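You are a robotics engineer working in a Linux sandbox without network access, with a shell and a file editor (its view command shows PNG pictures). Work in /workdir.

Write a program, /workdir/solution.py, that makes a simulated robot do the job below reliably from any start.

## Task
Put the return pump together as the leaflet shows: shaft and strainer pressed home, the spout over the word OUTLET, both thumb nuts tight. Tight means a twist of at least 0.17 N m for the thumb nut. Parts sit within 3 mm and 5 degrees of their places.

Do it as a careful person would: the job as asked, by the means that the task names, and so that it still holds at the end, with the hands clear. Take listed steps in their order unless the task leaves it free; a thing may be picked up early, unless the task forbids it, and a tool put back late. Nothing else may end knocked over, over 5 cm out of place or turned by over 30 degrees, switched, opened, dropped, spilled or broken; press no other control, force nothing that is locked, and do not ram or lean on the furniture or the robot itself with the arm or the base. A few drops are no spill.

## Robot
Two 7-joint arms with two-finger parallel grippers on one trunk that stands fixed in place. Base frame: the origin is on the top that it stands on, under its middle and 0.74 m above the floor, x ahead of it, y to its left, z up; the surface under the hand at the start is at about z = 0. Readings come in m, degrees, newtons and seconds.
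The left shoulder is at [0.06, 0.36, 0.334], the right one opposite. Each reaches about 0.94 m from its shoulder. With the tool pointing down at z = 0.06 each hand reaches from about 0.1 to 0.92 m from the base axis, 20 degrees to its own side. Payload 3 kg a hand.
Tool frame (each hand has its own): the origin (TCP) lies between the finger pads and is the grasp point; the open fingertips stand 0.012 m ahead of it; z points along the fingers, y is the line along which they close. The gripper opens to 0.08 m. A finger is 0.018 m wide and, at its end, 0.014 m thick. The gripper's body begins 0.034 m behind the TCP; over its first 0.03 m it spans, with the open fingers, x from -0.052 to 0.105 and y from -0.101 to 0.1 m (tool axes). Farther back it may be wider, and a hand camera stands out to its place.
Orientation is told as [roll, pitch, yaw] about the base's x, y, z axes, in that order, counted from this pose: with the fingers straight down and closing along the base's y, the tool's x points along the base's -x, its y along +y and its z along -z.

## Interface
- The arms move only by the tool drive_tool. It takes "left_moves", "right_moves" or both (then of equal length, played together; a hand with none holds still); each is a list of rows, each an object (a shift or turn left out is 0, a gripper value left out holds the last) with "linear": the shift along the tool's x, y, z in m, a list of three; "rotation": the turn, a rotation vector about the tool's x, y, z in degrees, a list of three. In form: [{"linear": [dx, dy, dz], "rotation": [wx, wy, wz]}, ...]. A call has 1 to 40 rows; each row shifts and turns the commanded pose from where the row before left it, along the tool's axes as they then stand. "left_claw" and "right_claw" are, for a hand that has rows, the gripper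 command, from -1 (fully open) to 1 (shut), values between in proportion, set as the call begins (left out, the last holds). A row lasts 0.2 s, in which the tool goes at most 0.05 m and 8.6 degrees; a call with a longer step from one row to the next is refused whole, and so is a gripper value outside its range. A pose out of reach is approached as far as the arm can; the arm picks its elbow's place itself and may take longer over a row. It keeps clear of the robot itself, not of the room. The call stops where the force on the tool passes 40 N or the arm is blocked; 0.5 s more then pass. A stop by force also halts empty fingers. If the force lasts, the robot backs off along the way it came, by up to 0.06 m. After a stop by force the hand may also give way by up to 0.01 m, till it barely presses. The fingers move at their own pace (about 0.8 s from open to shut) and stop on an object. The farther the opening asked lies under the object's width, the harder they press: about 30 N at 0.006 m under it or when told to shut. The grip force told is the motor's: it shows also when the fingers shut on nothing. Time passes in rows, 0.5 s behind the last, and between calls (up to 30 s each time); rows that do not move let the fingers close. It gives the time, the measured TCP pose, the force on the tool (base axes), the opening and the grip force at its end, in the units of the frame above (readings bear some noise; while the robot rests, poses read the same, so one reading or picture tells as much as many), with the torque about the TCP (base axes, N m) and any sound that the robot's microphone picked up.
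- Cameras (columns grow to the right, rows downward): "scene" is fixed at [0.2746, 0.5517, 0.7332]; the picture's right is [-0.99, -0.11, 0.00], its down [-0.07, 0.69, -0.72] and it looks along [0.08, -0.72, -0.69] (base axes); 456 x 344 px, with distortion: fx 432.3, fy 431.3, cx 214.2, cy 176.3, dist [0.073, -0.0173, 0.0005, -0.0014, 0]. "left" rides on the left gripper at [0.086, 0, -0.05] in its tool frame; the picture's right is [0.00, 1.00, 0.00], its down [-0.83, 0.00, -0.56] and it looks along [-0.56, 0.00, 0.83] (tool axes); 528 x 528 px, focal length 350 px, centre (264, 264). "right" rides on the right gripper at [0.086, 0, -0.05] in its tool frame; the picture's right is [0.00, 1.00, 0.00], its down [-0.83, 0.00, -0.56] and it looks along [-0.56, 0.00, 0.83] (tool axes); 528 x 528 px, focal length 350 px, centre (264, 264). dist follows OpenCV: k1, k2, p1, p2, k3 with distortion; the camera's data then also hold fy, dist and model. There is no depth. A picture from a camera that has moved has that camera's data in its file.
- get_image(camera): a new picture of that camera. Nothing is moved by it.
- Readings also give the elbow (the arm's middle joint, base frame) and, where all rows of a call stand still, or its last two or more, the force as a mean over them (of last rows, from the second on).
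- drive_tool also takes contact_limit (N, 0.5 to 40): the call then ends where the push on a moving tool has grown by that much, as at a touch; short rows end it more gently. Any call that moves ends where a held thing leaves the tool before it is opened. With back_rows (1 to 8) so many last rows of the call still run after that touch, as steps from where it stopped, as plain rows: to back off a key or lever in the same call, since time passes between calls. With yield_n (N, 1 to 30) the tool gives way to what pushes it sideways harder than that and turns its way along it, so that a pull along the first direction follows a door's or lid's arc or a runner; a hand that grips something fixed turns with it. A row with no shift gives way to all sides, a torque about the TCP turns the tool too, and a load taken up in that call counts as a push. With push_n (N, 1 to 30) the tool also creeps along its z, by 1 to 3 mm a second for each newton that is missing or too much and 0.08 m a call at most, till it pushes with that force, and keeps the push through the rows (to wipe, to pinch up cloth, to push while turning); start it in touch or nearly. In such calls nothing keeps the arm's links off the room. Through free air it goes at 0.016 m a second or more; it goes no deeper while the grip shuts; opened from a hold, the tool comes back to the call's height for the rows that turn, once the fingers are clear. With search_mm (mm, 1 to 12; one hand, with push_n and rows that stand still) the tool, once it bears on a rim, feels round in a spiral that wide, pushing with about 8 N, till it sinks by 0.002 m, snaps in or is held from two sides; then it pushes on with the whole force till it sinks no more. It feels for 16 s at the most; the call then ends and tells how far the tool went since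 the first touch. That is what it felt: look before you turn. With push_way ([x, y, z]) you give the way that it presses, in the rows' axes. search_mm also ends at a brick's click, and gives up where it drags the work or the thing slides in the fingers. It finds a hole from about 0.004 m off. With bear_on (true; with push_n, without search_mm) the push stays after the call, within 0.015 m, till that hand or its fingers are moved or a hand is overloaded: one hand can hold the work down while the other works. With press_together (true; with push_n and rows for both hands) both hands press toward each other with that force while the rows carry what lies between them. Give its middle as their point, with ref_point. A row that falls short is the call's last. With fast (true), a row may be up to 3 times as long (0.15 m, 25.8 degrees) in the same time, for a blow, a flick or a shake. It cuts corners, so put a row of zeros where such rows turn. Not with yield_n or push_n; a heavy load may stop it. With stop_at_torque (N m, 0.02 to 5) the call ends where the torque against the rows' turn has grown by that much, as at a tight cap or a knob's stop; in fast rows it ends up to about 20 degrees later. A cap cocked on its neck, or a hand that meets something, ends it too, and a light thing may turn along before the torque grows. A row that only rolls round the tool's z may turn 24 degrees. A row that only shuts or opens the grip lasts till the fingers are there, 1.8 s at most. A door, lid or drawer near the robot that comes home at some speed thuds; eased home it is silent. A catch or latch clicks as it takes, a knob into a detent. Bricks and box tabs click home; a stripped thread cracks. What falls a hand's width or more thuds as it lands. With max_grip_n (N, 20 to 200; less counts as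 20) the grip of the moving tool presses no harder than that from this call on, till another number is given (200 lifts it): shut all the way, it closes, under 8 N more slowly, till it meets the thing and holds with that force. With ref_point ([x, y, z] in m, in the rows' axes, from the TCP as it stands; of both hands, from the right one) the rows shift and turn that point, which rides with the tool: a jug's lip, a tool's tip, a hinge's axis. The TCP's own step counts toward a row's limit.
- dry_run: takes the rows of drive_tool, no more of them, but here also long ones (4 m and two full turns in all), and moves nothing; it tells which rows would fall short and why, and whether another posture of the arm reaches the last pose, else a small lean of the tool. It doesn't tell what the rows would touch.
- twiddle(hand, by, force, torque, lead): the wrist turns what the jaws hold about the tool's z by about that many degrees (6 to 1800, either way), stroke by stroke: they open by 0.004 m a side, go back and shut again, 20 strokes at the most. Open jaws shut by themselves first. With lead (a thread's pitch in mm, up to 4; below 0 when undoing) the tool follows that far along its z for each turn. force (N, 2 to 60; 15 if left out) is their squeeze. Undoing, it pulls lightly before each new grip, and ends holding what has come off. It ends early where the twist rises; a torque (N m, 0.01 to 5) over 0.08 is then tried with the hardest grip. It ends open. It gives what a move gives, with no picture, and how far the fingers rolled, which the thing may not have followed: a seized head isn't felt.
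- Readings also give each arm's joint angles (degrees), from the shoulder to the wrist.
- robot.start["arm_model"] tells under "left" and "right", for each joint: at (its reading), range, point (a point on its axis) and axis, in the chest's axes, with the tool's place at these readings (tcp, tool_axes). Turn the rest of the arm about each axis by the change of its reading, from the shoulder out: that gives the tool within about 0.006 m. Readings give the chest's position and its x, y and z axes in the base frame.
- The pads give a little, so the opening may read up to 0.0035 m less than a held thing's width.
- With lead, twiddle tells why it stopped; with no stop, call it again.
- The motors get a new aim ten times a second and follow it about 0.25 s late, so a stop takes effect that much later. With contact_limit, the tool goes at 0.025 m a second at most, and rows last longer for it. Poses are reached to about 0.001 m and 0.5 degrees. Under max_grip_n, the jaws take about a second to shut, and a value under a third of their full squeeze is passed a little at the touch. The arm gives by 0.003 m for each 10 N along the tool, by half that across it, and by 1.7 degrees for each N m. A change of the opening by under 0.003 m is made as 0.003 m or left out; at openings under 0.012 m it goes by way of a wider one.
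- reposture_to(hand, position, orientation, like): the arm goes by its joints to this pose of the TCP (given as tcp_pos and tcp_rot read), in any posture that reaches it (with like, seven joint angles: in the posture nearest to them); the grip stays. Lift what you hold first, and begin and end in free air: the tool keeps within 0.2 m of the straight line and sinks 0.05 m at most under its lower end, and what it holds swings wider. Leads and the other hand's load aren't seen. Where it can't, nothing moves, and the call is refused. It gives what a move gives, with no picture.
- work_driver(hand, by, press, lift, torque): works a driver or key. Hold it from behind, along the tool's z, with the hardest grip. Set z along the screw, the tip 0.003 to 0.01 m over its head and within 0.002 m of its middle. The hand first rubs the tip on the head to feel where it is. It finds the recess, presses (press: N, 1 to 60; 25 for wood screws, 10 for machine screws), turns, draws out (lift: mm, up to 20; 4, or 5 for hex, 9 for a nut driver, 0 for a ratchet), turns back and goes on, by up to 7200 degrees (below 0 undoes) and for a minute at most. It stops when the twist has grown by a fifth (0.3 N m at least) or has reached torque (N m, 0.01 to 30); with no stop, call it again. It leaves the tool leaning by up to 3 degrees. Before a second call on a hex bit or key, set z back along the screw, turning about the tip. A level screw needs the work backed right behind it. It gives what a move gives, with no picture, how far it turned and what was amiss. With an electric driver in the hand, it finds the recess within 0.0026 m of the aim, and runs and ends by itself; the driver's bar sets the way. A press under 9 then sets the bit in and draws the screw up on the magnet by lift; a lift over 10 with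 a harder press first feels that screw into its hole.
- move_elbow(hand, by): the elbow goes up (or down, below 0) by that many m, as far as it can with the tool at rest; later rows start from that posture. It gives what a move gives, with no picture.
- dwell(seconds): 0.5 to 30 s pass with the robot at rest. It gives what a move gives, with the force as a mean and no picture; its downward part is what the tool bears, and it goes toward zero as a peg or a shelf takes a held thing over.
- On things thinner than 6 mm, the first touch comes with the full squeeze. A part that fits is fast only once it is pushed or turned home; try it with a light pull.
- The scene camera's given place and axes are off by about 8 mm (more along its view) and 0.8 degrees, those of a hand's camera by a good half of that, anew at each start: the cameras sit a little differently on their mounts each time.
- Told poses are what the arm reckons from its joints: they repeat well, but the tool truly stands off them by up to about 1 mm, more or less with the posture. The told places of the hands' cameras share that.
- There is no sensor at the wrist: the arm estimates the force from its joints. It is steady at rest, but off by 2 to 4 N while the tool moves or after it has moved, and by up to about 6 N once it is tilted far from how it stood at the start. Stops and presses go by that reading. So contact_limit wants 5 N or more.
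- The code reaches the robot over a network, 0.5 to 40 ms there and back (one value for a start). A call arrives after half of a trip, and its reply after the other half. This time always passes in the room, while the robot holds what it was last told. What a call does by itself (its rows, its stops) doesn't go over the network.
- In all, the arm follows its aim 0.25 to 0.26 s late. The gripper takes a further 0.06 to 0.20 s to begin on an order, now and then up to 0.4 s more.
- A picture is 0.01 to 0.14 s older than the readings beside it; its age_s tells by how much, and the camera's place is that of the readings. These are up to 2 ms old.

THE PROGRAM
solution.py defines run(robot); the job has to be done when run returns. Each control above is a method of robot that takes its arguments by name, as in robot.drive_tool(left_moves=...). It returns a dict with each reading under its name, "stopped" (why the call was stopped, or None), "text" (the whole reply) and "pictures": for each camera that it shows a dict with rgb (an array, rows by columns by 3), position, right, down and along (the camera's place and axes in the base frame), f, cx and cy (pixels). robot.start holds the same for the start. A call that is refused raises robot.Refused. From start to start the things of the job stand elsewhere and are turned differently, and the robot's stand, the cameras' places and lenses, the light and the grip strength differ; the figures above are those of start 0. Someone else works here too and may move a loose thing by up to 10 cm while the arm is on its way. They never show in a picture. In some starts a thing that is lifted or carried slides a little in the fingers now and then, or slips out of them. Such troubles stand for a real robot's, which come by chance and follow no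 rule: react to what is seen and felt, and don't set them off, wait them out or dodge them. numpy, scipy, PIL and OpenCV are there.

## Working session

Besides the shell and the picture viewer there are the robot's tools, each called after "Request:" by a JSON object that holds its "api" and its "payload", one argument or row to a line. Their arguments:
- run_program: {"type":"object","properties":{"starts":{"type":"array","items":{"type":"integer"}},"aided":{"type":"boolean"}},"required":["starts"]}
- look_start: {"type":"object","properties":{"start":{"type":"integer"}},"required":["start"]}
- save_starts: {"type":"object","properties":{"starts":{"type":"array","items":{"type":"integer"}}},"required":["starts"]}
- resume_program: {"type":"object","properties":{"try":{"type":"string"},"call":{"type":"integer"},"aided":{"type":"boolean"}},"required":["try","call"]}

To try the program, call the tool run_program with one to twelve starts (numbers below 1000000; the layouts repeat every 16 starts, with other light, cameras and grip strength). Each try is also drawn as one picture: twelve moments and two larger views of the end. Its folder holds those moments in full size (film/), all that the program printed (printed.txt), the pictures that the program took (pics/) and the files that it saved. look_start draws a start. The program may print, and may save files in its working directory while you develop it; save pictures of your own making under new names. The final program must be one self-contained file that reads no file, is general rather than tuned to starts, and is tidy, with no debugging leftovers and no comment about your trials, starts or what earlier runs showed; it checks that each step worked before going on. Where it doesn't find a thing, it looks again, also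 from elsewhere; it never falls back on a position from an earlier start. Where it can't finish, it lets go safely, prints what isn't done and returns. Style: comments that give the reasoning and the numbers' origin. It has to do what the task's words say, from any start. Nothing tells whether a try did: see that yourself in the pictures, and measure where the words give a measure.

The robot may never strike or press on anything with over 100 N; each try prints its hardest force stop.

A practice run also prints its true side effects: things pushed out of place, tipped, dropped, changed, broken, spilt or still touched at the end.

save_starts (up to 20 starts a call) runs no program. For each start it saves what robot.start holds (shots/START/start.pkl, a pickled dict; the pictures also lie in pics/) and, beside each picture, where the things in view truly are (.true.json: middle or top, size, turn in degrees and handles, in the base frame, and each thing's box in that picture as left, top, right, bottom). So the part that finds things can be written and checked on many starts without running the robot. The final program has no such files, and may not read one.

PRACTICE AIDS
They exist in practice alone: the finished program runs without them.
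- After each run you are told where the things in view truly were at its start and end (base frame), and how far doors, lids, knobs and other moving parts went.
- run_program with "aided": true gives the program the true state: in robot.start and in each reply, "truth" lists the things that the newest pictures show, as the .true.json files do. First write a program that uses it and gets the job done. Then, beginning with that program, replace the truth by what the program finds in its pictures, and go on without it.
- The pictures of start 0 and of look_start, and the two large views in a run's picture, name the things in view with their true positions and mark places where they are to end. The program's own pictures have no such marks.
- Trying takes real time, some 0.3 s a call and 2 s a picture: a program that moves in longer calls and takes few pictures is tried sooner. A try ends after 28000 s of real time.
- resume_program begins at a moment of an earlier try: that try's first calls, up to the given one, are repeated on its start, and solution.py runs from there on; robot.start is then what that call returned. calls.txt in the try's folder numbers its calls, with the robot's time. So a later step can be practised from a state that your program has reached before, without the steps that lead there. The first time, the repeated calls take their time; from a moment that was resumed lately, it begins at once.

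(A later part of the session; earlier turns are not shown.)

```bash
cd /workdir && cat src/f_parts.py src/g_plan.py
```

```text
# ------------------------------------------------------------------ the things of the job
# Sizes are in mm, measured in close pictures from several sides. A part's z axis points up once it
# is fitted, and its origin is the middle of its lower end. The word OUTLET is on the body's -y side.
DECK, COLLAR_TOP, STUD_TOP, STUD_X = 83.5, 90.0, 101.5, 46.0
BODY = Shape(Block(WOOD, (175.5, 123.2), 0, 10.4), Block(BLACK, (107.2, 77.1), 10.4, DECK),
             Block(BLACK, (114.4, 77.1), 10.4, 80.3), Block(BLACK, (107.2, 82.5), 10.4, 80.3),
             Cylinder(BLACK, 47.1, 80, COLLAR_TOP),
             *[Cylinder(WHITE, 5.9, 80, STUD_TOP, (side * STUD_X, 0, 0)) for side in (1, -1)],
             marks=[(47.1, (0, 0, COLLAR_TOP)), (41.2, (0, 0, COLLAR_TOP)), (27, (0, 0, DECK))])
# The board that the shaft stands on, in a socket, and the ring lies on, across two rails.
HOLDER = Shape(Block(WOOD, (169.4, 79.4), 0, 9.9), Cylinder(WOOD, 20, 9, 28.5, (-57.7, 0, 0)),
               *[Block(WOOD, (75, 5), 9, 18.9, (35, side * 15, 0)) for side in (1, -1)])
SHAFT_ON_HOLDER, RING_ON_HOLDER = pose((-0.0577, 0, 0.0099)), pose((0.035, 0, 0.0189))
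# The leaflet is an A3 sheet that leans back on a prop; its front is on the -y side.
LEAFLET = Shape(Block(PAPER, (420, 1), 0, 298, (0, -96, 0), turn(EX, -27.5)))
LEAFLET_CORNERS = np.array([(x, y, z) for x in (-0.21, 0.21) for y, z in ((-0.097, 0), (0.045, 0.267), (0.1, 0))])

SHAFT = Shape(Cylinder(WHITE, 6, 0, 82))
SHAFT_END = Shape(Cylinder(WHITE, 6, 81.5, 82))  # lit from above, a standing shaft is bright only here
IMPELLER = Shape(Cylinder(BLACK, 25.2, 0, 43.6), Cylinder(WHITE, 37.6, 43.6, 46), Cylinder(WHITE, 38, 60.6, 62),
                 Cylinder(WHITE, 12.5, 46, 65), marks=[(22, (0, 0, 62)), (6.7, (0, 0, 65))])
RING = Shape(Torus(ORANGE, 52.2, 4.25, 2.1))
COVER = Shape(Cylinder(BLUE, 57.5, 0, 22), Cylinder(BLUE, 55, 20, 23.3), Cylinder(BLUE, 28.8, 20, 40),
              Cylinder(BLUE, 26.6, 20, 41.7), Block(BLUE, (113.5, 19.7), 0.2, 4.7),
              Cylinder(BLUE, 18, 20, 60.8, (0, 0, 10.8), turn(EX, 90)),
              marks=[(7.3, (STUD_X, 0, 4.7)), (7.3, (-STUD_X, 0, 4.7)), (21.7, (0, 0, 41.7))])
NUT = Shape(Cylinder(WHITE, 14, 0, 24), Cylinder(WHITE, 25.6, 23.2, 34.1), Cylinder(WHITE, 20, 25, 36.3),
            ends=[Cylinder(SHADED, 14, -0.05, 0), Cylinder(BLACK, 7.1, -0.1, 0),
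                  Cylinder(SHADED, 25.6, 23.15, 23.2), Cylinder(SHADED, 20, 36.3, 36.35)])
STRAINER = Shape(Cylinder(BLACK, 35.5, 0, 43.4))


def hull(shape, where):
    return [Convex.around(where @ solid.frame, solid.corners) for solid in shape.solids]


class Thing:
    """Something to be found on the bench.

    patch: the tone that gives it away, where on its axis that is, and how thick and long it looks (mm).
    rests: the ways it can rest, each as its axis's angle from the vertical and the level under it (mm).
    """

    def __init__(self, name, shape, patch, rests=((0, 0),), is_round=False):
        self.name, self.shape, self.rests, self.is_round = name, shape, rests, is_round
        self.tone, (self.patch_at, self.thickness, self.extent) = patch[0], np.array(patch[1:]) * MM
        self.where = self.last_seen = None

    @property
    def middle(self):
        return apply(self.where, self.shape.middle)

    @property
    def corners(self):
        return apply(self.where, self.shape.corners)

    def resting(self, xy, yaw, lean=0, level=0):
        """Its pose with the patch over a point and its axis leaning towards a yaw."""
        axes = turn(EZ, yaw) @ turn(EY, lean)
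        return pose(np.r_[xy - axes[:2, 2] * self.patch_at, level * MM - (self.shape.corners @ axes[2]).min()], axes)


class Part(Thing):
    """A part of the pump.

    grip: how far up its axis the fingers take it, and how wide it is there (mm).
    levels: the height of its lower end where it first meets the pump, is plainly in, is let go, and ends (mm).
    """

    def __init__(self, name, shape, patch, rests, grip, levels, x=0.0):
        super().__init__(name, shape, patch, rests, is_round=shape is not COVER)
        self.grip_at, self.width = np.array(grip) * MM
        self.meets, self.entered, self.released, self.seated = np.array(levels) * MM
        self.x, self.hull = x * MM, Convex.around(pose(), shape.corners)
        self.snaps = shape in (SHAFT, STRAINER)
        self.placed = False

    def seat(self, level):
        """Its pose in the body's frame, with its lower end at a level."""
        return pose((self.x, 0, level))

    def seats(self, body):
        """The poses in which it may be let go; a round part fits in any turn."""
        return [body @ self.seat(self.released) @ pose(axes=turn(EZ, spin))
                for spin in range(0, 360 if self.is_round else 1, 30)]


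def pump_parts():
    """The parts in the leaflet's order. A nut lies level on its head's rim, or sags onto its shank."""
    nut = NUT, (WHITE, 24, 26, 30), ((90, 0), (77, 0), (180, 0), (0, 0)), (30, 25), (STUD_TOP, 100.3, 99, 92.9)
    return [Part("shaft", SHAFT, (WHITE, 41, 6, 82), ((90, 0), (90, 10), (0, 0)), (78, 6), (43.5, 39, 29.5, 29.5)),
            Part("impeller", IMPELLER, (WHITE, 58, 38, 38), ((0, 0), (82, 0)), (62, 38), (111.5, 108.5, 42.8, 42.3)),
            Part("seal ring", RING, (ORANGE, 2, 5, 57), ((0, 19), (0, 0)), (2.1, 4.5), (113, 113, 113, 83.9)),
            Part("cover", COVER, (BLUE, 20, 58, 58), ((0, 0),), (38, 28.8), (STUD_TOP, 91, 88, 88)),
            Part("first thumb nut", *nut, x=-STUD_X), Part("second thumb nut", *nut, x=STUD_X),
            Part("strainer", STRAINER, (BLACK, 21.7, 36, 40), ((90, 0), (0, 0)), (32, 35.5), (129.7, 125, 116, 116))]


def end_for_end(shape, where):
    """The pose of a plain cylinder that looks the same, with its ends exchanged."""
    return where @ pose(2 * shape.middle, turn(EX, 180))


def slots_last(where, views):
    """The strainer's pose with the smooth sleeve at its origin and the slotted half beyond."""
    poses, stripes = (where, end_for_end(STRAINER, where)), np.zeros(2)
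    for view, (k, candidate) in itertools.product(views, enumerate(poses)):
        eye = apply(inverse(candidate), view.eye[:3, 3]) - STRAINER.middle
        arc = turn(EZ, heading(eye) + np.arange(-40, 41, 5)) @ EX * STRAINER.solids[0].radius
        pixels = view.project(apply(candidate, arc[:, None] + np.arange(32, 39)[:, None] * EZ * MM))
        if view.sample(view.free(), pixels).min() > 0:
            shade = view.sample(view.log, pixels).mean((1, 2))
            stripes[k] += np.abs(np.diff(shade, 2)).mean() * length(eye[:2]) / length(eye) ** 3
    return poses[stripes.argmax()]


def level_axes(where):
    """Upright axes whose x points the way that a pose leans."""
    return turn(EZ, heading(where[:3, 2] if abs(where[2, 2]) < 0.9 else where[:3, 0]))


def clearest(views, masks, point, count):
    """The nearest of the views that show a point, and their masks."""
    shown = [(view, mask) for view, mask in zip(views, masks) if view.sample(mask, view.project(point[None])) > 0]
    shown.sort(key=lambda pair: length(pair[0].eye[:3, 3] - point))
    return [view for view, _ in shown[:count]], [mask for _, mask in shown[:count]]


def rated_fit(shape, where, views, spread, blockers=(), axes=np.eye(3)):
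    """Fit a shape from a good guess; gives its pose and how plainly it shows there, up to 1."""
    reach = np.clip(max(spread[:3]) / max(view.pixel_size(where[:3, 3]) for view in views), 4, 12)
    where, support = fit(shape, where, views, spread, blockers, (reach, reach * 0.7, 4, 3, 2), axes)
    masks = [view.free(blockers, length(where[:3, 3] - view.eye[:3, 3])) for view in views]
    contrast, shown = match(shape, where, views, masks, np.zeros((1, 3)))
    return where, np.sqrt(max(contrast[0], 0) * support * min(1, shown[0] / 0.6))


def settle(thing, where, views, blockers, slack=4 * MM):
    """The same for a thing at rest, which keeps its height and can only turn in some ways."""
    lying = abs(where[2, 2]) < 0.9
    spread = [slack, slack, 0.5 * MM, 0, 3 * lying, 8 if lying or not thing.is_round else 0]
    return rated_fit(thing.shape, where, views, spread, blockers, level_axes(where))


def search(thing, views, low, high, blockers, taken=()):
    """The poses within a rectangle at which a thing shows in some views, the plainest first."""
    masks = [view.free(blockers) for view in views]
    found, places = [], {}
    for lean, level in thing.rests:
        sample = thing.resting(np.zeros(2), 0, lean, level)
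        height = round(apply(sample, EZ * thing.patch_at)[2], 2)
        if height not in places:
            places[height] = spots(views, masks, low, high, thing.tone, height, thing.thickness, thing.extent)
        for xy in [xy for xy in places[height] if all(length(xy - place[:2]) > 0.018 for place in taken)][:6]:
            point = np.r_[xy, height]
            near, _ = clearest(views, masks, point, 3)
            if not near:
                continue
            # Guesses are tried on pixels so large that the thing only just shows.
            pixel = max(1.4 * MM, min(thing.thickness / 4, thing.extent / 22))
            small = [view.coarse(int(np.clip(pixel / view.pixel_size(point) + 0.3, 1, 8))) for view in near]
            radius = length(apply(sample, thing.shape.corners)[:, :2]).max()
            turns = 1 if thing.is_round and lean % 180 == 0 else int(2 * np.pi * radius / (4 * pixel))
            guesses = [thing.resting(xy, yaw, lean, level) for yaw in np.arange(turns) * 360 / turns]
            small_masks = [view.free(blockers, length(point - view.eye[:3, 3])) for view in small]
            where = best_match(thing.shape, guesses, small, small_masks, thing.extent / 4, 1.2 * pixel)
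            found.append(settle(thing, where, near, blockers, 3 * pixel))
    return sorted(found, key=lambda pair: -pair[1])


# ------------------------------------------------------------------ choosing a hand and a grip
STAND_OFF = 0.06  # from this far before a grip, the hand's camera has the part in the middle of its picture
TIPS = np.array([[0.009, 0, 0.012], [-0.009, 0, 0.012]])  # the corners of the fingertips
# Costs of a plan: up to EASY no joint, obstacle or lean is near its limit; beyond HOPELESS it is not tried.
EASY, HOPELESS = 6.0, 16.0


def grip(height, tilt=0.0, spin=0.0):
    """A tool pose in a part's frame: the TCP on its axis, the fingers leaning about their closing line."""
    return pose(EZ * height, turn(EZ, spin) @ POINTING_DOWN @ turn(EY, tilt))


def grips(part, where):
    """The grips that centre a part at rest between the pads."""
    lying = abs(where[2, 2]) < 0.9
    choices = [grip(part.grip_at, tilt, spin) for tilt in range(-180, 180, 15)
               for spin in range(0, 360, 180 if lying else 30)]
    floor = MM if lying else apply(where, EZ * part.grip_at)[2] - 0.012
    if part.shape is RING:
        # Squeezed from outside the ring gives way, so it is pinched by its wall, 5 mm from the fingertips;
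        # deeper where they lean, for the pads' corners are round. Leaning outwards, the inner finger clears the rails.
        choices = [pose(held[:3, 1] * side * RING.solids[0].radius) @ held @ pose(axes=turn(EX, side * roll))
                   @ pose((0, 0, -0.007)) for held in choices for side in (1, -1) for roll in (0, 15)]
        floor = max(floor + 0.004, 0.3 * MM)
    return [plan for held in choices if angle_between((where @ held)[:3, 2], -EZ) < (62 if lying else 47)
            for plan in with_either_hand(part, where, where @ held, floor, part.width)]


def rough_grips(part, where):
    """Grips from any side, which serve to get a small part out of a corner; it may twist as they close."""
    if abs(where[2, 2]) > 0.9 or part.shape.middle[2] > 0.025:
        return []
    found = []
    for spin in range(0, 360, 15):
        axes = level_axes(where) @ turn(EZ, spin) @ POINTING_DOWN
        spans = apply(where, part.shape.corners) @ axes
        middle = axes @ (spans.min(0) + spans.max(0)) / 2
        if part.shape is STRAINER and abs(axes[:, 1] @ where[:3, 2]) > 0.6:
            continue  # a finger would go into its open end, and carry it off
        # Beyond these leans the camera, or the gripper's back, meets the bench.
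        for tilt, floor, aside in itertools.product((-50, -25, 0, 25, 50), (MM, middle[2] - 5 * MM), (0, 0.01, -0.01)):
            cost = 1 + 3 * abs(np.sin(np.radians(2 * spin))) + (floor > MM) + 200 * abs(aside)
            found += with_either_hand(part, where, pose(middle + axes[:, 1] * aside, axes @ turn(EY, tilt)), floor,
                                      np.ptp(spans[:, 1]) + 2 * abs(aside), cost)
    return found


def with_either_hand(part, where, tool, floor, width, cost=0.0):
    """Plans that begin with this grip, raised until the fingertips clear a floor."""
    held = inverse(where) @ shifted(tool, EZ * max(0, floor - apply(tool, TIPS)[:, 2].min()))
    if part.hull.distance(apply(held, HAND_SKIN)).min() < 4 * MM:
        return []
    return [Plan(cost + lean_cost(tool, abs(where[2, 2]) < 0.9), hand, held, width) for hand in HANDS]


def lean_cost(tool, lying):
    """A part that lies has to be turned upright, so leaning by 45 degrees at both ends is normal for it."""
    return (angle_between(tool[:3, 2], -EZ) / (60 if lying else 45)) ** 2


def lifted(tool, part, held, level):
    """The tool pose raised until the part in it, and the fingers, are at least at this level."""
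    lowest = min(apply(tool @ inverse(held), part.shape.corners)[:, 2].min(), tool[2, 3] - 0.02)
    return shifted(tool, EZ * max(0.0, level - lowest))


class Plan:
    """One hand takes a part where it has a certain width, and brings it to a target pose."""

    def __init__(self, cost, hand=None, held=None, width=0.0):
        self.cost, self.hand, self.width = cost, hand, width
        self.target, self.is_relay, self.troubles = None, False, 0
        self.held = held  # the tool's pose in the part's frame
        # Wide enough for some millimetres of error; inside the ring there is less room.
        self.opening = min(OPEN, width + (0.012 if width < 0.005 else 0.018))


class Planner(Mover):
    def __init__(self, robot):
        super().__init__(robot)
        self.setbacks = []  # (hand, tool pose) of grips and seats that did not work out
        self.costs = {}  # of the ways weighed for the present choice

    def misses(self, hand, tool):
        """How often much the same pose of this hand has not worked out."""
        gaps = [apart(failed, tool) for who, failed in self.setbacks if who == hand]
        return sum(distance < 0.03 and angle < 25 for distance, angle in gaps)

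    def way_to_grip(self, tool):
        """Free air, stand-off and grip."""
        stand_off = tool @ pose((0, 0, -STAND_OFF))
        return [shifted(stand_off, EZ * max(0.03, TRAVEL_FLOOR + 0.05 - stand_off[2, 3])), stand_off, tool]

    def way_to_target(self, part, held, target):
        """Free air and target."""
        tool = target @ held
        level = max([TRAVEL_FLOOR] + [piece.top + 0.028 for piece in self.pieces([part.name])
                                      if piece.distance(target[:3, 3] * (1, 1, 0) + EZ * (piece.top - MM)) < 0.05])
        return [lifted(tool, part, held, level), tool]

    def way_cost(self, hand, part, way, opening):
        key = hand, len(way), opening, (way[-1].round(3) + 0.0).tobytes()
        if key not in self.costs:
            room = min(self.hand_room(tool, opening, [part.name]) for tool in way[-2:] + [shifted(way[-1], EZ * 0.04)])
            self.costs[key] = np.inf if room < 1.5 * MM else (
                self.best_posture(hand, way, start=READY)[0] + 2 * shortfall(room, 0.012)
                + 2 * self.misses(hand, way[-1]))
        return self.costs[key]

    def plan_target(self, part, taken, targets, best):
        """A better plan than the best so far, with this grip and one of some target poses, or else that one."""
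        for target in targets:
            tool = target @ taken.held
            cost = taken.cost + lean_cost(tool, abs(taken.held[2, 2]) < 0.8)
            if cost + 0.4 < best.cost and angle_between(tool[:3, 2], -EZ) < 65:
                way = self.way_to_target(part, taken.held, target)
                cost += self.way_cost(taken.hand, part, way, taken.width + 0.008)
                if cost < best.cost:
                    best = copy.copy(taken)
                    best.cost, best.target = cost, target
        return best

    def plan(self, part, where, options, targets, worst):
        """The cheapest of some grips with one of some target poses, if one costs less than the worst."""
        best = Plan(worst)
        for taken in sorted(map(copy.copy, options), key=lambda plan: plan.cost):
            downward = any(angle_between((target @ taken.held)[:3, 2], -EZ) < 65 for target in targets)
            if downward and taken.cost + 1.0 < best.cost:
                taken.cost += self.way_cost(taken.hand, part, self.way_to_grip(where @ taken.held), taken.opening)
                best = self.plan_target(part, taken, targets, best)
        return best if best.hand else None

    def free_places(self, part, near, count):
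        """Places on the bench, well inside its edges and reach, with room all round; the nearest first."""
        points = grid((0.2, -0.33), (0.44, 0.33), 0.03).reshape(-1, 3) + EZ * 0.009
        room = np.min([piece.distance(points) for piece in self.pieces([part.name]) + TRUNK], 0)
        cost = length(points - near) + 3 * np.clip(0.11 - room, 0, None)
        places = []
        for point in points[room > 0.05][cost[room > 0.05].argsort()]:
            if all(length(point[:2] - place) > 0.1 for place in places):
                places.append(point[:2])
        return places[:count]

    def choose(self, part, seats):
        """Straight to its seat if that goes well; else first to where the part can be taken better."""
        self.costs, options = {}, grips(part, part.where)
        best = self.plan(part, part.where, options, seats, HOPELESS)
        if best and best.cost < EASY:
            return best
        # Setting a part down needs no precision, so an awkward grip counts for less there.
        worst = best.cost - 2.5 if best else HOPELESS
        options += rough_grips(part, part.where)
        for place in self.free_places(part, part.middle, 3):
            for yaw in range(0, 360, 45):
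                rest = part.resting(place, yaw, part.rests[0][0])
                onward = self.plan(part, rest, grips(part, rest), seats, min(worst, EASY))
                relay = onward and self.plan(part, part.where, options, [rest], min(HOPELESS, (worst - onward.cost) * 3))
                if relay:
                    best, worst, relay.is_relay = relay, onward.cost + relay.cost / 3, True
            if worst < EASY - 1:
                break
        return best
```

```bash
cd /workdir && cat src/h_look.py src/i_carry.py
```

```text
# ------------------------------------------------------------------ finding everything
# What of the robot itself could be taken for a part: the trunk, and the plates under the arms.
ROBOT_BLOCKERS = [box_skin(low, high, 1) for low, high in (
    ((-0.065, -0.052, 0), (0.045, 0.052, 0.08)), ((-0.135, -0.035, 0.07), (0.075, 0.035, 0.115)),
    ((-0.14, -0.022, 0.1), (0.01, 0.022, 0.5)),
    ((-0.1, 0.26, 0), (0.085, 0.46, 0.02)), ((-0.1, -0.46, 0), (0.085, -0.26, 0.02)))]
SPHERE = unit(np.array([n for n in itertools.product((-1, 0, 1), repeat=3) if any(n)], float))
BENCH = (-0.05, -0.75), (0.7, 0.75)  # as far as the hands can work
# Views of the left hand that cover its half of the bench from 0.5 m: place, azimuths and elevation.
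ANY_AZIMUTH = range(0, 360, 30)
SURVEY = [((0.2, 0.62), ANY_AZIMUTH, 90), ((0.32, 0.38), ANY_AZIMUTH, 90), ((0.5, 0.15), (-30, 0, 30), 62),
          ((0.34, 0.1), ANY_AZIMUTH, 90), ((0.14, -0.12), (180,), 75)]
# True things score 0.7 to 1 in settle(); other things of their colour mostly stay under this.
PLAIN = 0.55


class Watcher(Planner):
    """Knows where the things are, and looks again where they no longer are."""

    def __init__(self, robot):
        super().__init__(robot)
        self.mounts = {hand: Mount() for hand in HANDS}
        self.body = Thing("pump body", BODY, (BLACK, 70, 80, 90))
        self.holder = Thing("holder", HOLDER, (WOOD, 10, 80, 100))
        self.parts = pump_parts()
        self.shaft, self.impeller, self.ring, self.cover, *self.nuts, self.strainer = self.parts
        self.leaflet = None
        # Until the leaflet is found, it may stand anywhere ahead.
        self.obstacles["leaflet"] = [Convex.box(pose(), (0.3, -0.6, 0), (0.8, 0.6, 0.27))]

    def picture(self, hand):
        picture = self.call("get_image", camera=hand)["pictures"][hand]
        limbs = [apply(self.tool(other(hand)), points)
                 for points in HAND_BOXES + np.split(finger_skin(self.gap(other(hand))), 2)]
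        for arm, shown in ((hand, BALL_LINK <= 3), (other(hand), ~BALL_IS_HAND)):
            centres = self.arms[arm].balls(self.joints(arm))[0]
            limbs += [centre + 1.05 * radius * SPHERE for centre, radius in zip(centres[shown], BALL_RADIUS[shown])]
        return View(picture, self.mounts[hand], self.tool(hand), self.gap(hand), limbs)

    def look(self, target, distance, directions, hands=HANDS):
        """A picture of a point from the handiest of some (azimuth, elevation) directions; None if there is none."""
        options = []
        for hand, (azimuth, elevation) in itertools.product(hands, directions):
            tool = viewpoint(target, distance, azimuth, elevation)
            if self.hand_room(tool, OPEN) > 0.02:
                options.append((*self.best_posture(hand, [tool]), hand, tool))
        roomy = (option for option in sorted(options, key=lambda option: option[0]) if option[0] < 6
                 and self.arm_room(option[2], option[1], True, self.parked(other(option[2]), option[3][:3, 3])) > 0.02)
        for _, joints, hand, tool in itertools.islice(roomy, 3):
            try:
                self.make_way(hand, tool[:3, 3])
                self.travel(hand, joints)
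            except Trouble:
                continue
            self.fingers(hand, OPEN)
            return self.picture(hand)
        return None

    def note(self, thing, where):
        thing.where = where
        self.obstacles.pop(thing.name, None)
        if where is not None:
            self.obstacles[thing.name], thing.last_seen = hull(thing.shape, where), thing.middle

    def blockers(self, *but):
        """Corner points of everything else that is known, which may hide a thing or be taken for it."""
        known = [thing.corners for thing in [self.body, self.holder] + self.parts
                 if thing.where is not None and thing not in but]
        return known + ROBOT_BLOCKERS + ([] if self.leaflet is None else [apply(self.leaflet, LEAFLET_CORNERS)])

    # -- the first look round

    def survey(self, turned=0):
        views = []
        for hand, side in zip(HANDS, (1, -1)):
            for (x, y), azimuths, elevation in SURVEY:
                target = np.r_[turn(EZ, turned)[:2, :2] @ (0.04, 0) + (x - 0.04, side * y), 0]
                views.append(self.look(target, 0.52, [(azimuth, elevation) for azimuth in azimuths], [hand]))
        return [view for view in views if view]

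    def find_leaflet(self, views):
        """It is large, so coarse pictures do; it faces the robot, give or take 45 degrees."""
        views = [view.coarse(4) for view in views]
        guesses = [pose((0.56, 0, 0), turn(EZ, yaw)) for yaw in range(-135, -44, 5)]
        where = best_match(LEAFLET, guesses, views, [view.free() for view in views], (0.18, 0.42), 0.012)
        where, support = fit(LEAFLET, where, views, [0.02, 0.02, MM, 0, 0, 5], reaches=(4, 3, 2))
        if support > 0.5:
            self.leaflet = where
            # Widened by the 10 mm that this fit may be off.
            corners = LEAFLET_CORNERS + np.sign(LEAFLET_CORNERS) * 0.01
            self.obstacles["leaflet"] = [Convex.around(where, corners, [(0, -0.267, 0.142), (0, 0.267, 0.055)])]

    def find_body(self, views):
        """The body, and each camera's mount from how the body looks in its different views."""
        found = search(self.body, [view.coarse(3) for view in views], *BENCH, self.blockers(self.body))
        if not found or found[0][1] < 0.35:
            raise Trouble("the pump body was not found")
        self.note(self.body, found[0][0])
        for hand in HANDS:
            own = [view for view in views if view.mount is self.mounts[hand]]
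            self.calibrate(hand, own, (9, 7, 5, 4, 3, 2))
            # Views from all round separate the camera's offset from the body's place.
            for side in (45, 135, 225, 315):
                view = self.look(apply(self.body.where, EZ * 0.07), 0.21,
                                 itertools.product((side - 30, side, side + 30), (55, 70)), [hand])
                own += [view] if view else []
                views += [view] if view else []
            self.calibrate(hand, own, (9, 7, 5, 4, 3, 2, 2))
            self.mounts[hand].known = True
        where, support = fit(BODY, self.body.where, views, [2 * MM] * 3 + [0, 0, 1], self.blockers(self.body))
        if support < 0.5:
            raise Trouble("the pictures of the pump body do not agree")
        self.note(self.body, self.outlet_side(where, views))

    def calibrate(self, hand, views, reaches):
        where, _ = fit(BODY, self.body.where, views, [5 * MM, 5 * MM, 1 * MM, 0, 0, 2], self.blockers(self.body),
                       reaches, mount=self.mounts[hand])
        self.note(self.body, where)

    def outlet_side(self, where, views):
        """Turn the body's frame so that the white lettering on its black deck is on the -y side."""
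        word = grid((-0.014, -0.0375), (0.014, -0.0325), 0.5 * MM).reshape(-1, 3) + EZ * DECK * MM
        frames = where, where @ pose(axes=turn(EZ, 180))
        mottled = np.zeros(2)
        for view in views:
            pixels = view.project(np.array([apply(frame, word) for frame in frames]))
            if view.sample(view.free(), pixels).min() > 0:
                mottled += view.sample(view.log, pixels).mean(2).std(1)
        if mottled.max() < 2 * mottled.min() or mottled.max() == 0:
            raise Trouble("the word OUTLET was not found")
        return frames[mottled.argmax()]

    def look_round(self):
        for hand in HANDS:
            self.glide(hand, shifted(self.tool(hand), EZ * max(0, 0.42 - self.tool(hand)[2, 3])))
        views = self.survey()
        self.find_leaflet(views)
        self.find_body(views)
        # Plain colours first: what is known is masked, and cannot be taken for the white nuts.
        for part in [self.shaft, self.ring, self.cover, self.impeller, self.strainer] + self.nuts:
            self.spot(part, views, *BENCH)

    # -- loose parts

    def spot_holder(self, views, low, high):
        """The board alone looks much the same from both ends; the shaft and the ring tell them apart."""
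        blockers = self.blockers(self.holder, self.shaft, self.ring)
        found = search(self.holder, views, np.array(low) - 0.06, np.array(high) + 0.06, blockers)
        if not found or found[0][1] < PLAIN:
            return
        ends = [found[0][0] @ pose(axes=turn(EZ, yaw)) for yaw in (0, 180)]
        if self.holder.where is not None and self.shaft.placed:
            return self.note(self.holder, min(ends, key=lambda end: apart(end, self.holder.where)[1]))
        laden = joined((HOLDER, pose()), (SHAFT_END, SHAFT_ON_HOLDER), (RING, RING_ON_HOLDER))
        fits = [rated_fit(laden, end, views, [2 * MM, 2 * MM, 0.3 * MM, 0, 0, 2], blockers) for end in ends]
        self.note(self.holder, max(fits, key=lambda pair: pair[1])[0])

    def refit(self, part, where, views):
        """A part's pose and score from a good guess. The shaft may stand in its holder's socket."""
        blockers = self.blockers(part, *([self.holder, self.ring] if part in (self.shaft, self.ring) else []))
        if part is self.shaft and where[2, 2] > 0.9 and self.holder.where is not None:
            shape = SHAFT.among(HOLDER, inverse(where) @ self.holder.where, by_tone=False)
            return rated_fit(shape, where, views, [2 * MM, 2 * MM, 0.3 * MM, 0, 0, 0], blockers)
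        fits = [settle(part, where, views, blockers)]
        if not part.is_round and fits[0][1] < 0.8:
            fits += [settle(part, where @ pose(axes=turn(EZ, yaw)), views, blockers) for yaw in (-12, -6, 6, 12)]
        return max(fits, key=lambda pair: pair[1])

    def spot(self, part, views, low, high):
        """Search a rectangle of the bench for a part, and note where it is; False if it does not show."""
        found, beside = [], [part]
        if part in (self.shaft, self.ring):
            beside += [self.holder, self.ring]
            self.spot_holder(views, low, high)
            if self.holder.where is not None:
                place = SHAFT_ON_HOLDER if part is self.shaft else RING_ON_HOLDER
                found = [self.refit(part, self.holder.where @ place, views)]
        if not found or found[0][1] < PLAIN:
            found = search(part, views, low, high, self.blockers(*beside))
        if not found or found[0][1] < PLAIN:
            return False
        where = found[0][0]
        if part is self.ring and self.holder.where is not None:
            where[:3, :3] = self.holder.where[:3, :3]  # so that some grips fit between the rails
        if part is self.strainer:
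            where = slots_last(where, views)
        self.note(part, where)
        return True

    def find(self, part):
        """Look for a part: from above and from the sides of where it last was, then all over the bench."""
        self.note(part, None)
        views, near = [], part.last_seen
        if near is not None:
            for distance, azimuths, elevations in ((0.38, ANY_AZIMUTH, (90, 75)), (0.3, range(0, 180, 30), (70, 55)),
                                                   (0.3, range(180, 360, 30), (70, 55))):
                view = self.look(np.r_[near[:2], 0], distance, itertools.product(azimuths, elevations))
                views += [view] if view else []
                if view and (self.spot_on_seat(part, views) or self.spot(part, views, near[:2] - 0.25, near[:2] + 0.25)):
                    return
        if not self.spot(part, self.survey(turned=self.random.uniform(0, 360)), *BENCH):
            raise Trouble(f"the {part.name} was not found")

    def still_there(self, part, view):
        """Refine a part's pose from close by; if it has been moved, search round there and say False."""
        where, score = self.refit(part, part.where, [view])
        shift, twist = apart(where, part.where)
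        # Right where it is expected, less is needed to believe in it.
        if score > (0.35 if shift < 3 * MM else PLAIN) and shift < 8 * MM and twist < 15:
            self.note(part, where)
            return True
        if not self.spot(part, [view], part.middle[:2] - 0.13, part.middle[:2] + 0.13):
            self.note(part, None)
        return False

    def neighbours_moved(self, part, view):
        """Other parts near this one may have been moved too, and the hand is to keep clear of them."""
        moved = False
        for neighbour in self.parts:
            if neighbour is part or neighbour.placed or neighbour.where is None:
                continue
            middle = neighbour.middle
            shown = view.sample(view.free(self.blockers(neighbour, self.holder)), view.project(neighbour.corners))
            if shown.min() > 0 and self.refit(neighbour, neighbour.where, [view])[1] < 0.35:
                self.spot(neighbour, [view], middle[:2] - 0.12, middle[:2] + 0.12)
                moved |= length(neighbour.middle - middle) > 8 * MM
        return moved

    # -- the pump as it grows

    def assembly(self, *but):
        """The body with the parts that are on it, in the body's frame."""
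        return joined((BODY, pose()), *[(part.shape, inverse(self.body.where) @ part.where)
                                        for part in self.parts if part.placed and part not in but])

    def in_sight(self, point, azimuth, elevation):
        """Whether the pump leaves a point in sight for a camera that looks this way."""
        eye = point - 0.2 * turn(EZ, azimuth) @ turn(EY, elevation) @ EX
        eye, point = apply(inverse(self.body.where), [eye, point])
        return self.assembly().first_hit(eye, point[None])[0][0] > 0.195

    def seen_body(self, views, blockers=(), but=()):
        """The body's pose as these pictures have it, with the arm's own error in this posture taken out."""
        where, _ = fit(self.assembly(*but), self.body.where, views, [1.2 * MM, 1.2 * MM, 0.6 * MM, 0, 0, 0.4],
                       [], (5, 4, 3, 2, 2), masks=[view.free(blockers) for view in views])
        return where

    def seen_on_pump(self, part, views, guess, spread):
        """Fit a part that is on the pump, from a guess in the body's frame; gives its pose there, and its score."""
        body = self.seen_body(views, [apply(self.body.where @ guess, part.shape.corners)] * (part is not self.ring),
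                              [part])
        shapes = [part.shape.among(self.assembly(part), inverse(guess), by_tone) for by_tone in (True, False)]
        where, score = max((rated_fit(shape, body @ guess, views, spread) for shape in shapes), key=lambda pair: pair[1])
        return inverse(body) @ where, score

    def spot_on_seat(self, part, views):
        """A part that has left the fingers over the pump may stand on its seat, at any level."""
        masks, levels = [view.free() for view in views], np.arange(part.seated, part.meets + MM, MM)
        scores = [match(part.shape.among(self.assembly(part), inverse(part.seat(level)), by_tone=False),
                        self.body.where @ part.seat(level), views, masks, np.zeros((1, 3)))[0][0] for level in levels]
        guess = part.seat(levels[np.argmax(scores)])
        where, score = self.seen_on_pump(part, views, guess, [MM, MM, MM, 2, 2, 2 * (not part.is_round)])
        if score > PLAIN and length(where[:2, 3] - guess[:2, 3]) < 2 * MM and angle_between(where[:3, 2], EZ) < 5:
            self.note(part, self.body.where @ part.seat(where[2, 3]))
        return part.where is not None

    def is_started(self, part):
        """Whether a part stands on its seat's axis, low enough to be held there."""
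        where = None if part.where is None else inverse(self.body.where) @ part.where
        return where is not None and length(where[:2, 3] - (part.x, 0)) < 2 * MM and where[2, 3] < part.meets + MM


# ------------------------------------------------------------------ taking, carrying and putting down
TOUCH = 7.0  # N; the force reading itself wanders by up to 4 N while the tool moves


class Carrier(Watcher):
    def __init__(self, robot):
        super().__init__(robot)
        self.carried = None  # the plan of the part that is in a hand

    def holds(self, part, plan):
        """The pads give by up to 3.5 mm; a part taken askew may also have twisted to a narrower side."""
        if self.now[plan.hand + "_grasp_force"] < 10:
            self.fingers(plan.hand, 0)  # a stop by force halts empty fingers where they are
        return (0.35 if plan.is_relay else 0.7) * part.width < self.gap(plan.hand) < plan.width + 4 * MM

    def reach(self, part):
        """Bring a hand to just before a grip, and give its plan; None if things are not where they were thought."""
        plan = self.choose(part, part.seats(self.body.where))
        if plan is None:
            self.note(part, None)
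            raise Trouble("no grip on it is in reach")
        hand = plan.hand
        self.go(hand, self.way_to_grip(part.where @ plan.held))
        self.fingers(hand, OPEN)
        view = self.picture(hand)
        if not self.still_there(part, view) or self.neighbours_moved(part, view):
            return None
        way = self.way_to_grip(part.where @ plan.held)
        if not self.in_reach(hand, *way):
            self.setbacks.append((hand, way[-1]))
            return None
        self.glide(hand, *way[:2], opening=plan.opening)
        if self.still_there(part, self.picture(hand)):
            return plan
        self.withdraw(hand)
        return None

    def take(self, part, plan):
        hand, tool = plan.hand, part.where @ plan.held
        self.line(hand, self.way_to_grip(tool)[1], tool, step=3 * MM, contact_limit=TOUCH + 3)
        arrived = apart(self.tool(hand), tool)[0] < 3 * MM
        if arrived:
            self.fingers(hand, 0)
        if not arrived or not self.holds(part, plan) or self.gap(hand) > plan.opening - 3 * MM:
            self.setbacks.append((hand, tool))
            self.fingers(hand, plan.opening)
            raise Trouble("the fingers did not get hold of it")
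        self.carried, self.load[hand] = plan, apply(inverse(plan.held), part.shape.corners[::3])
        self.note(part, None)
        # First straight up, out of the shaft's socket.
        self.glide(hand, shifted(tool, EZ * (0.025 if part is self.shaft else 0.01)), step=4 * MM)
        self.withdraw(hand)

    def withdraw(self, hand, skip=(), rise=0.0):
        """Into free air: straight up if there is room for that, else back along the fingers first."""
        start, ways = self.commanded(hand), []
        for corner in (start, start @ pose((0, 0, -STAND_OFF))):
            lowest = apply(corner, np.vstack([finger_skin(OPEN), HAND_SKIN, self.load[hand]]))[:, 2].min()
            ways.append([corner, shifted(corner, EZ * max(TRAVEL_FLOOR - lowest, start[2, 3] + rise - corner[2, 3], 0))])
        rooms = [min(self.hand_room(between(a, b, share), self.gap(hand), skip)
                     for a, b in ((start, way[0]), way) for share in (0.4, 0.7, 1)) for way in ways]
        if rooms[0] < 2 * MM and rooms[1] > rooms[0] + MM:
            ways = ways[1:]
        if apart(start, ways[0][-1])[0] > MM:
            shorter = [[way[0], between(*way, 0.6)] for way in ways]
            way = next((way for way in ways + shorter if self.in_reach(hand, *way)), ways[0])
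            self.glide(hand, *way, step=0.012)

    def carry(self, part, plan):
        """To free air above the plan's target."""
        way = self.way_to_target(part, plan.held, plan.target)
        self.go(plan.hand, way)
        if not self.in_reach(plan.hand, *way):
            self.setbacks.append((plan.hand, way[-1]))
            raise Trouble("the arm cannot bring it down there")
        self.glide(plan.hand, way[0])
        if not self.holds(part, plan):
            raise Trouble("it has left the fingers")

    def let_go(self, part, plan):
        """Take the load off the arm first, or it would spring on as the fingers open."""
        hand = plan.hand
        self.line(hand, self.tool(hand), step=MM)
        self.fingers(hand, max(self.gap(hand) + 0.011, 0.0125) if part is not self.ring else 0.0125)
        self.carried, self.load[hand] = None, NO_LOAD
        self.note(part, self.tool(hand) @ inverse(plan.held))
        self.withdraw(hand, [part.name], rise=STAND_OFF)

    def set_down(self, part, plan):
        self.carry(part, plan)
        tool = plan.target @ plan.held
        # It may have slid down in the fingers, so the last 20 mm are felt for.
        self.glide(plan.hand, shifted(tool, EZ * 0.02), step=0.012)
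        self.line(plan.hand, shifted(tool, -EZ * MM), step=1.5 * MM, contact_limit=TOUCH)
        self.let_go(part, plan)
        self.note(part, plan.target)
        self.still_there(part, self.picture(plan.hand))

    def replan(self, part, targets, worst):
        """Find the part in the hand the best of some targets; False if none costs less than the worst."""
        self.costs, self.carried.cost = {}, 0.0
        best = self.plan_target(part, self.carried, targets, Plan(worst))
        self.carried = best if best.hand else self.carried
        return best.hand is not None

    def put_aside(self, part):
        """Lay the part in the hand on a free place."""
        places = self.free_places(part, self.tool(self.carried.hand)[:3, 3], 4)
        for lean, _ in part.rests:
            if self.replan(part, [part.resting(place, yaw, lean) for place in places for yaw in range(0, 360, 30)], HOPELESS):
                return self.set_down(part, self.carried)
        raise Trouble("there is no place to put it down")

    def recover(self, part):
        """After trouble both hands go up into free air; a part that is still held gets a new target."""
        plan = self.carried
        if plan and not self.holds(part, plan):
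            part.last_seen = self.tool(plan.hand)[:3, 3]
            self.carried, self.load[plan.hand] = None, NO_LOAD
        for hand in HANDS:
            self.withdraw(hand, [part.name])
        if self.carried:
            plan.troubles += 1
            seats = part.seats(self.body.where)
            if plan.is_relay or plan.troubles > 2 or not self.replan(part, seats, HOPELESS):
                self.put_aside(part)
```

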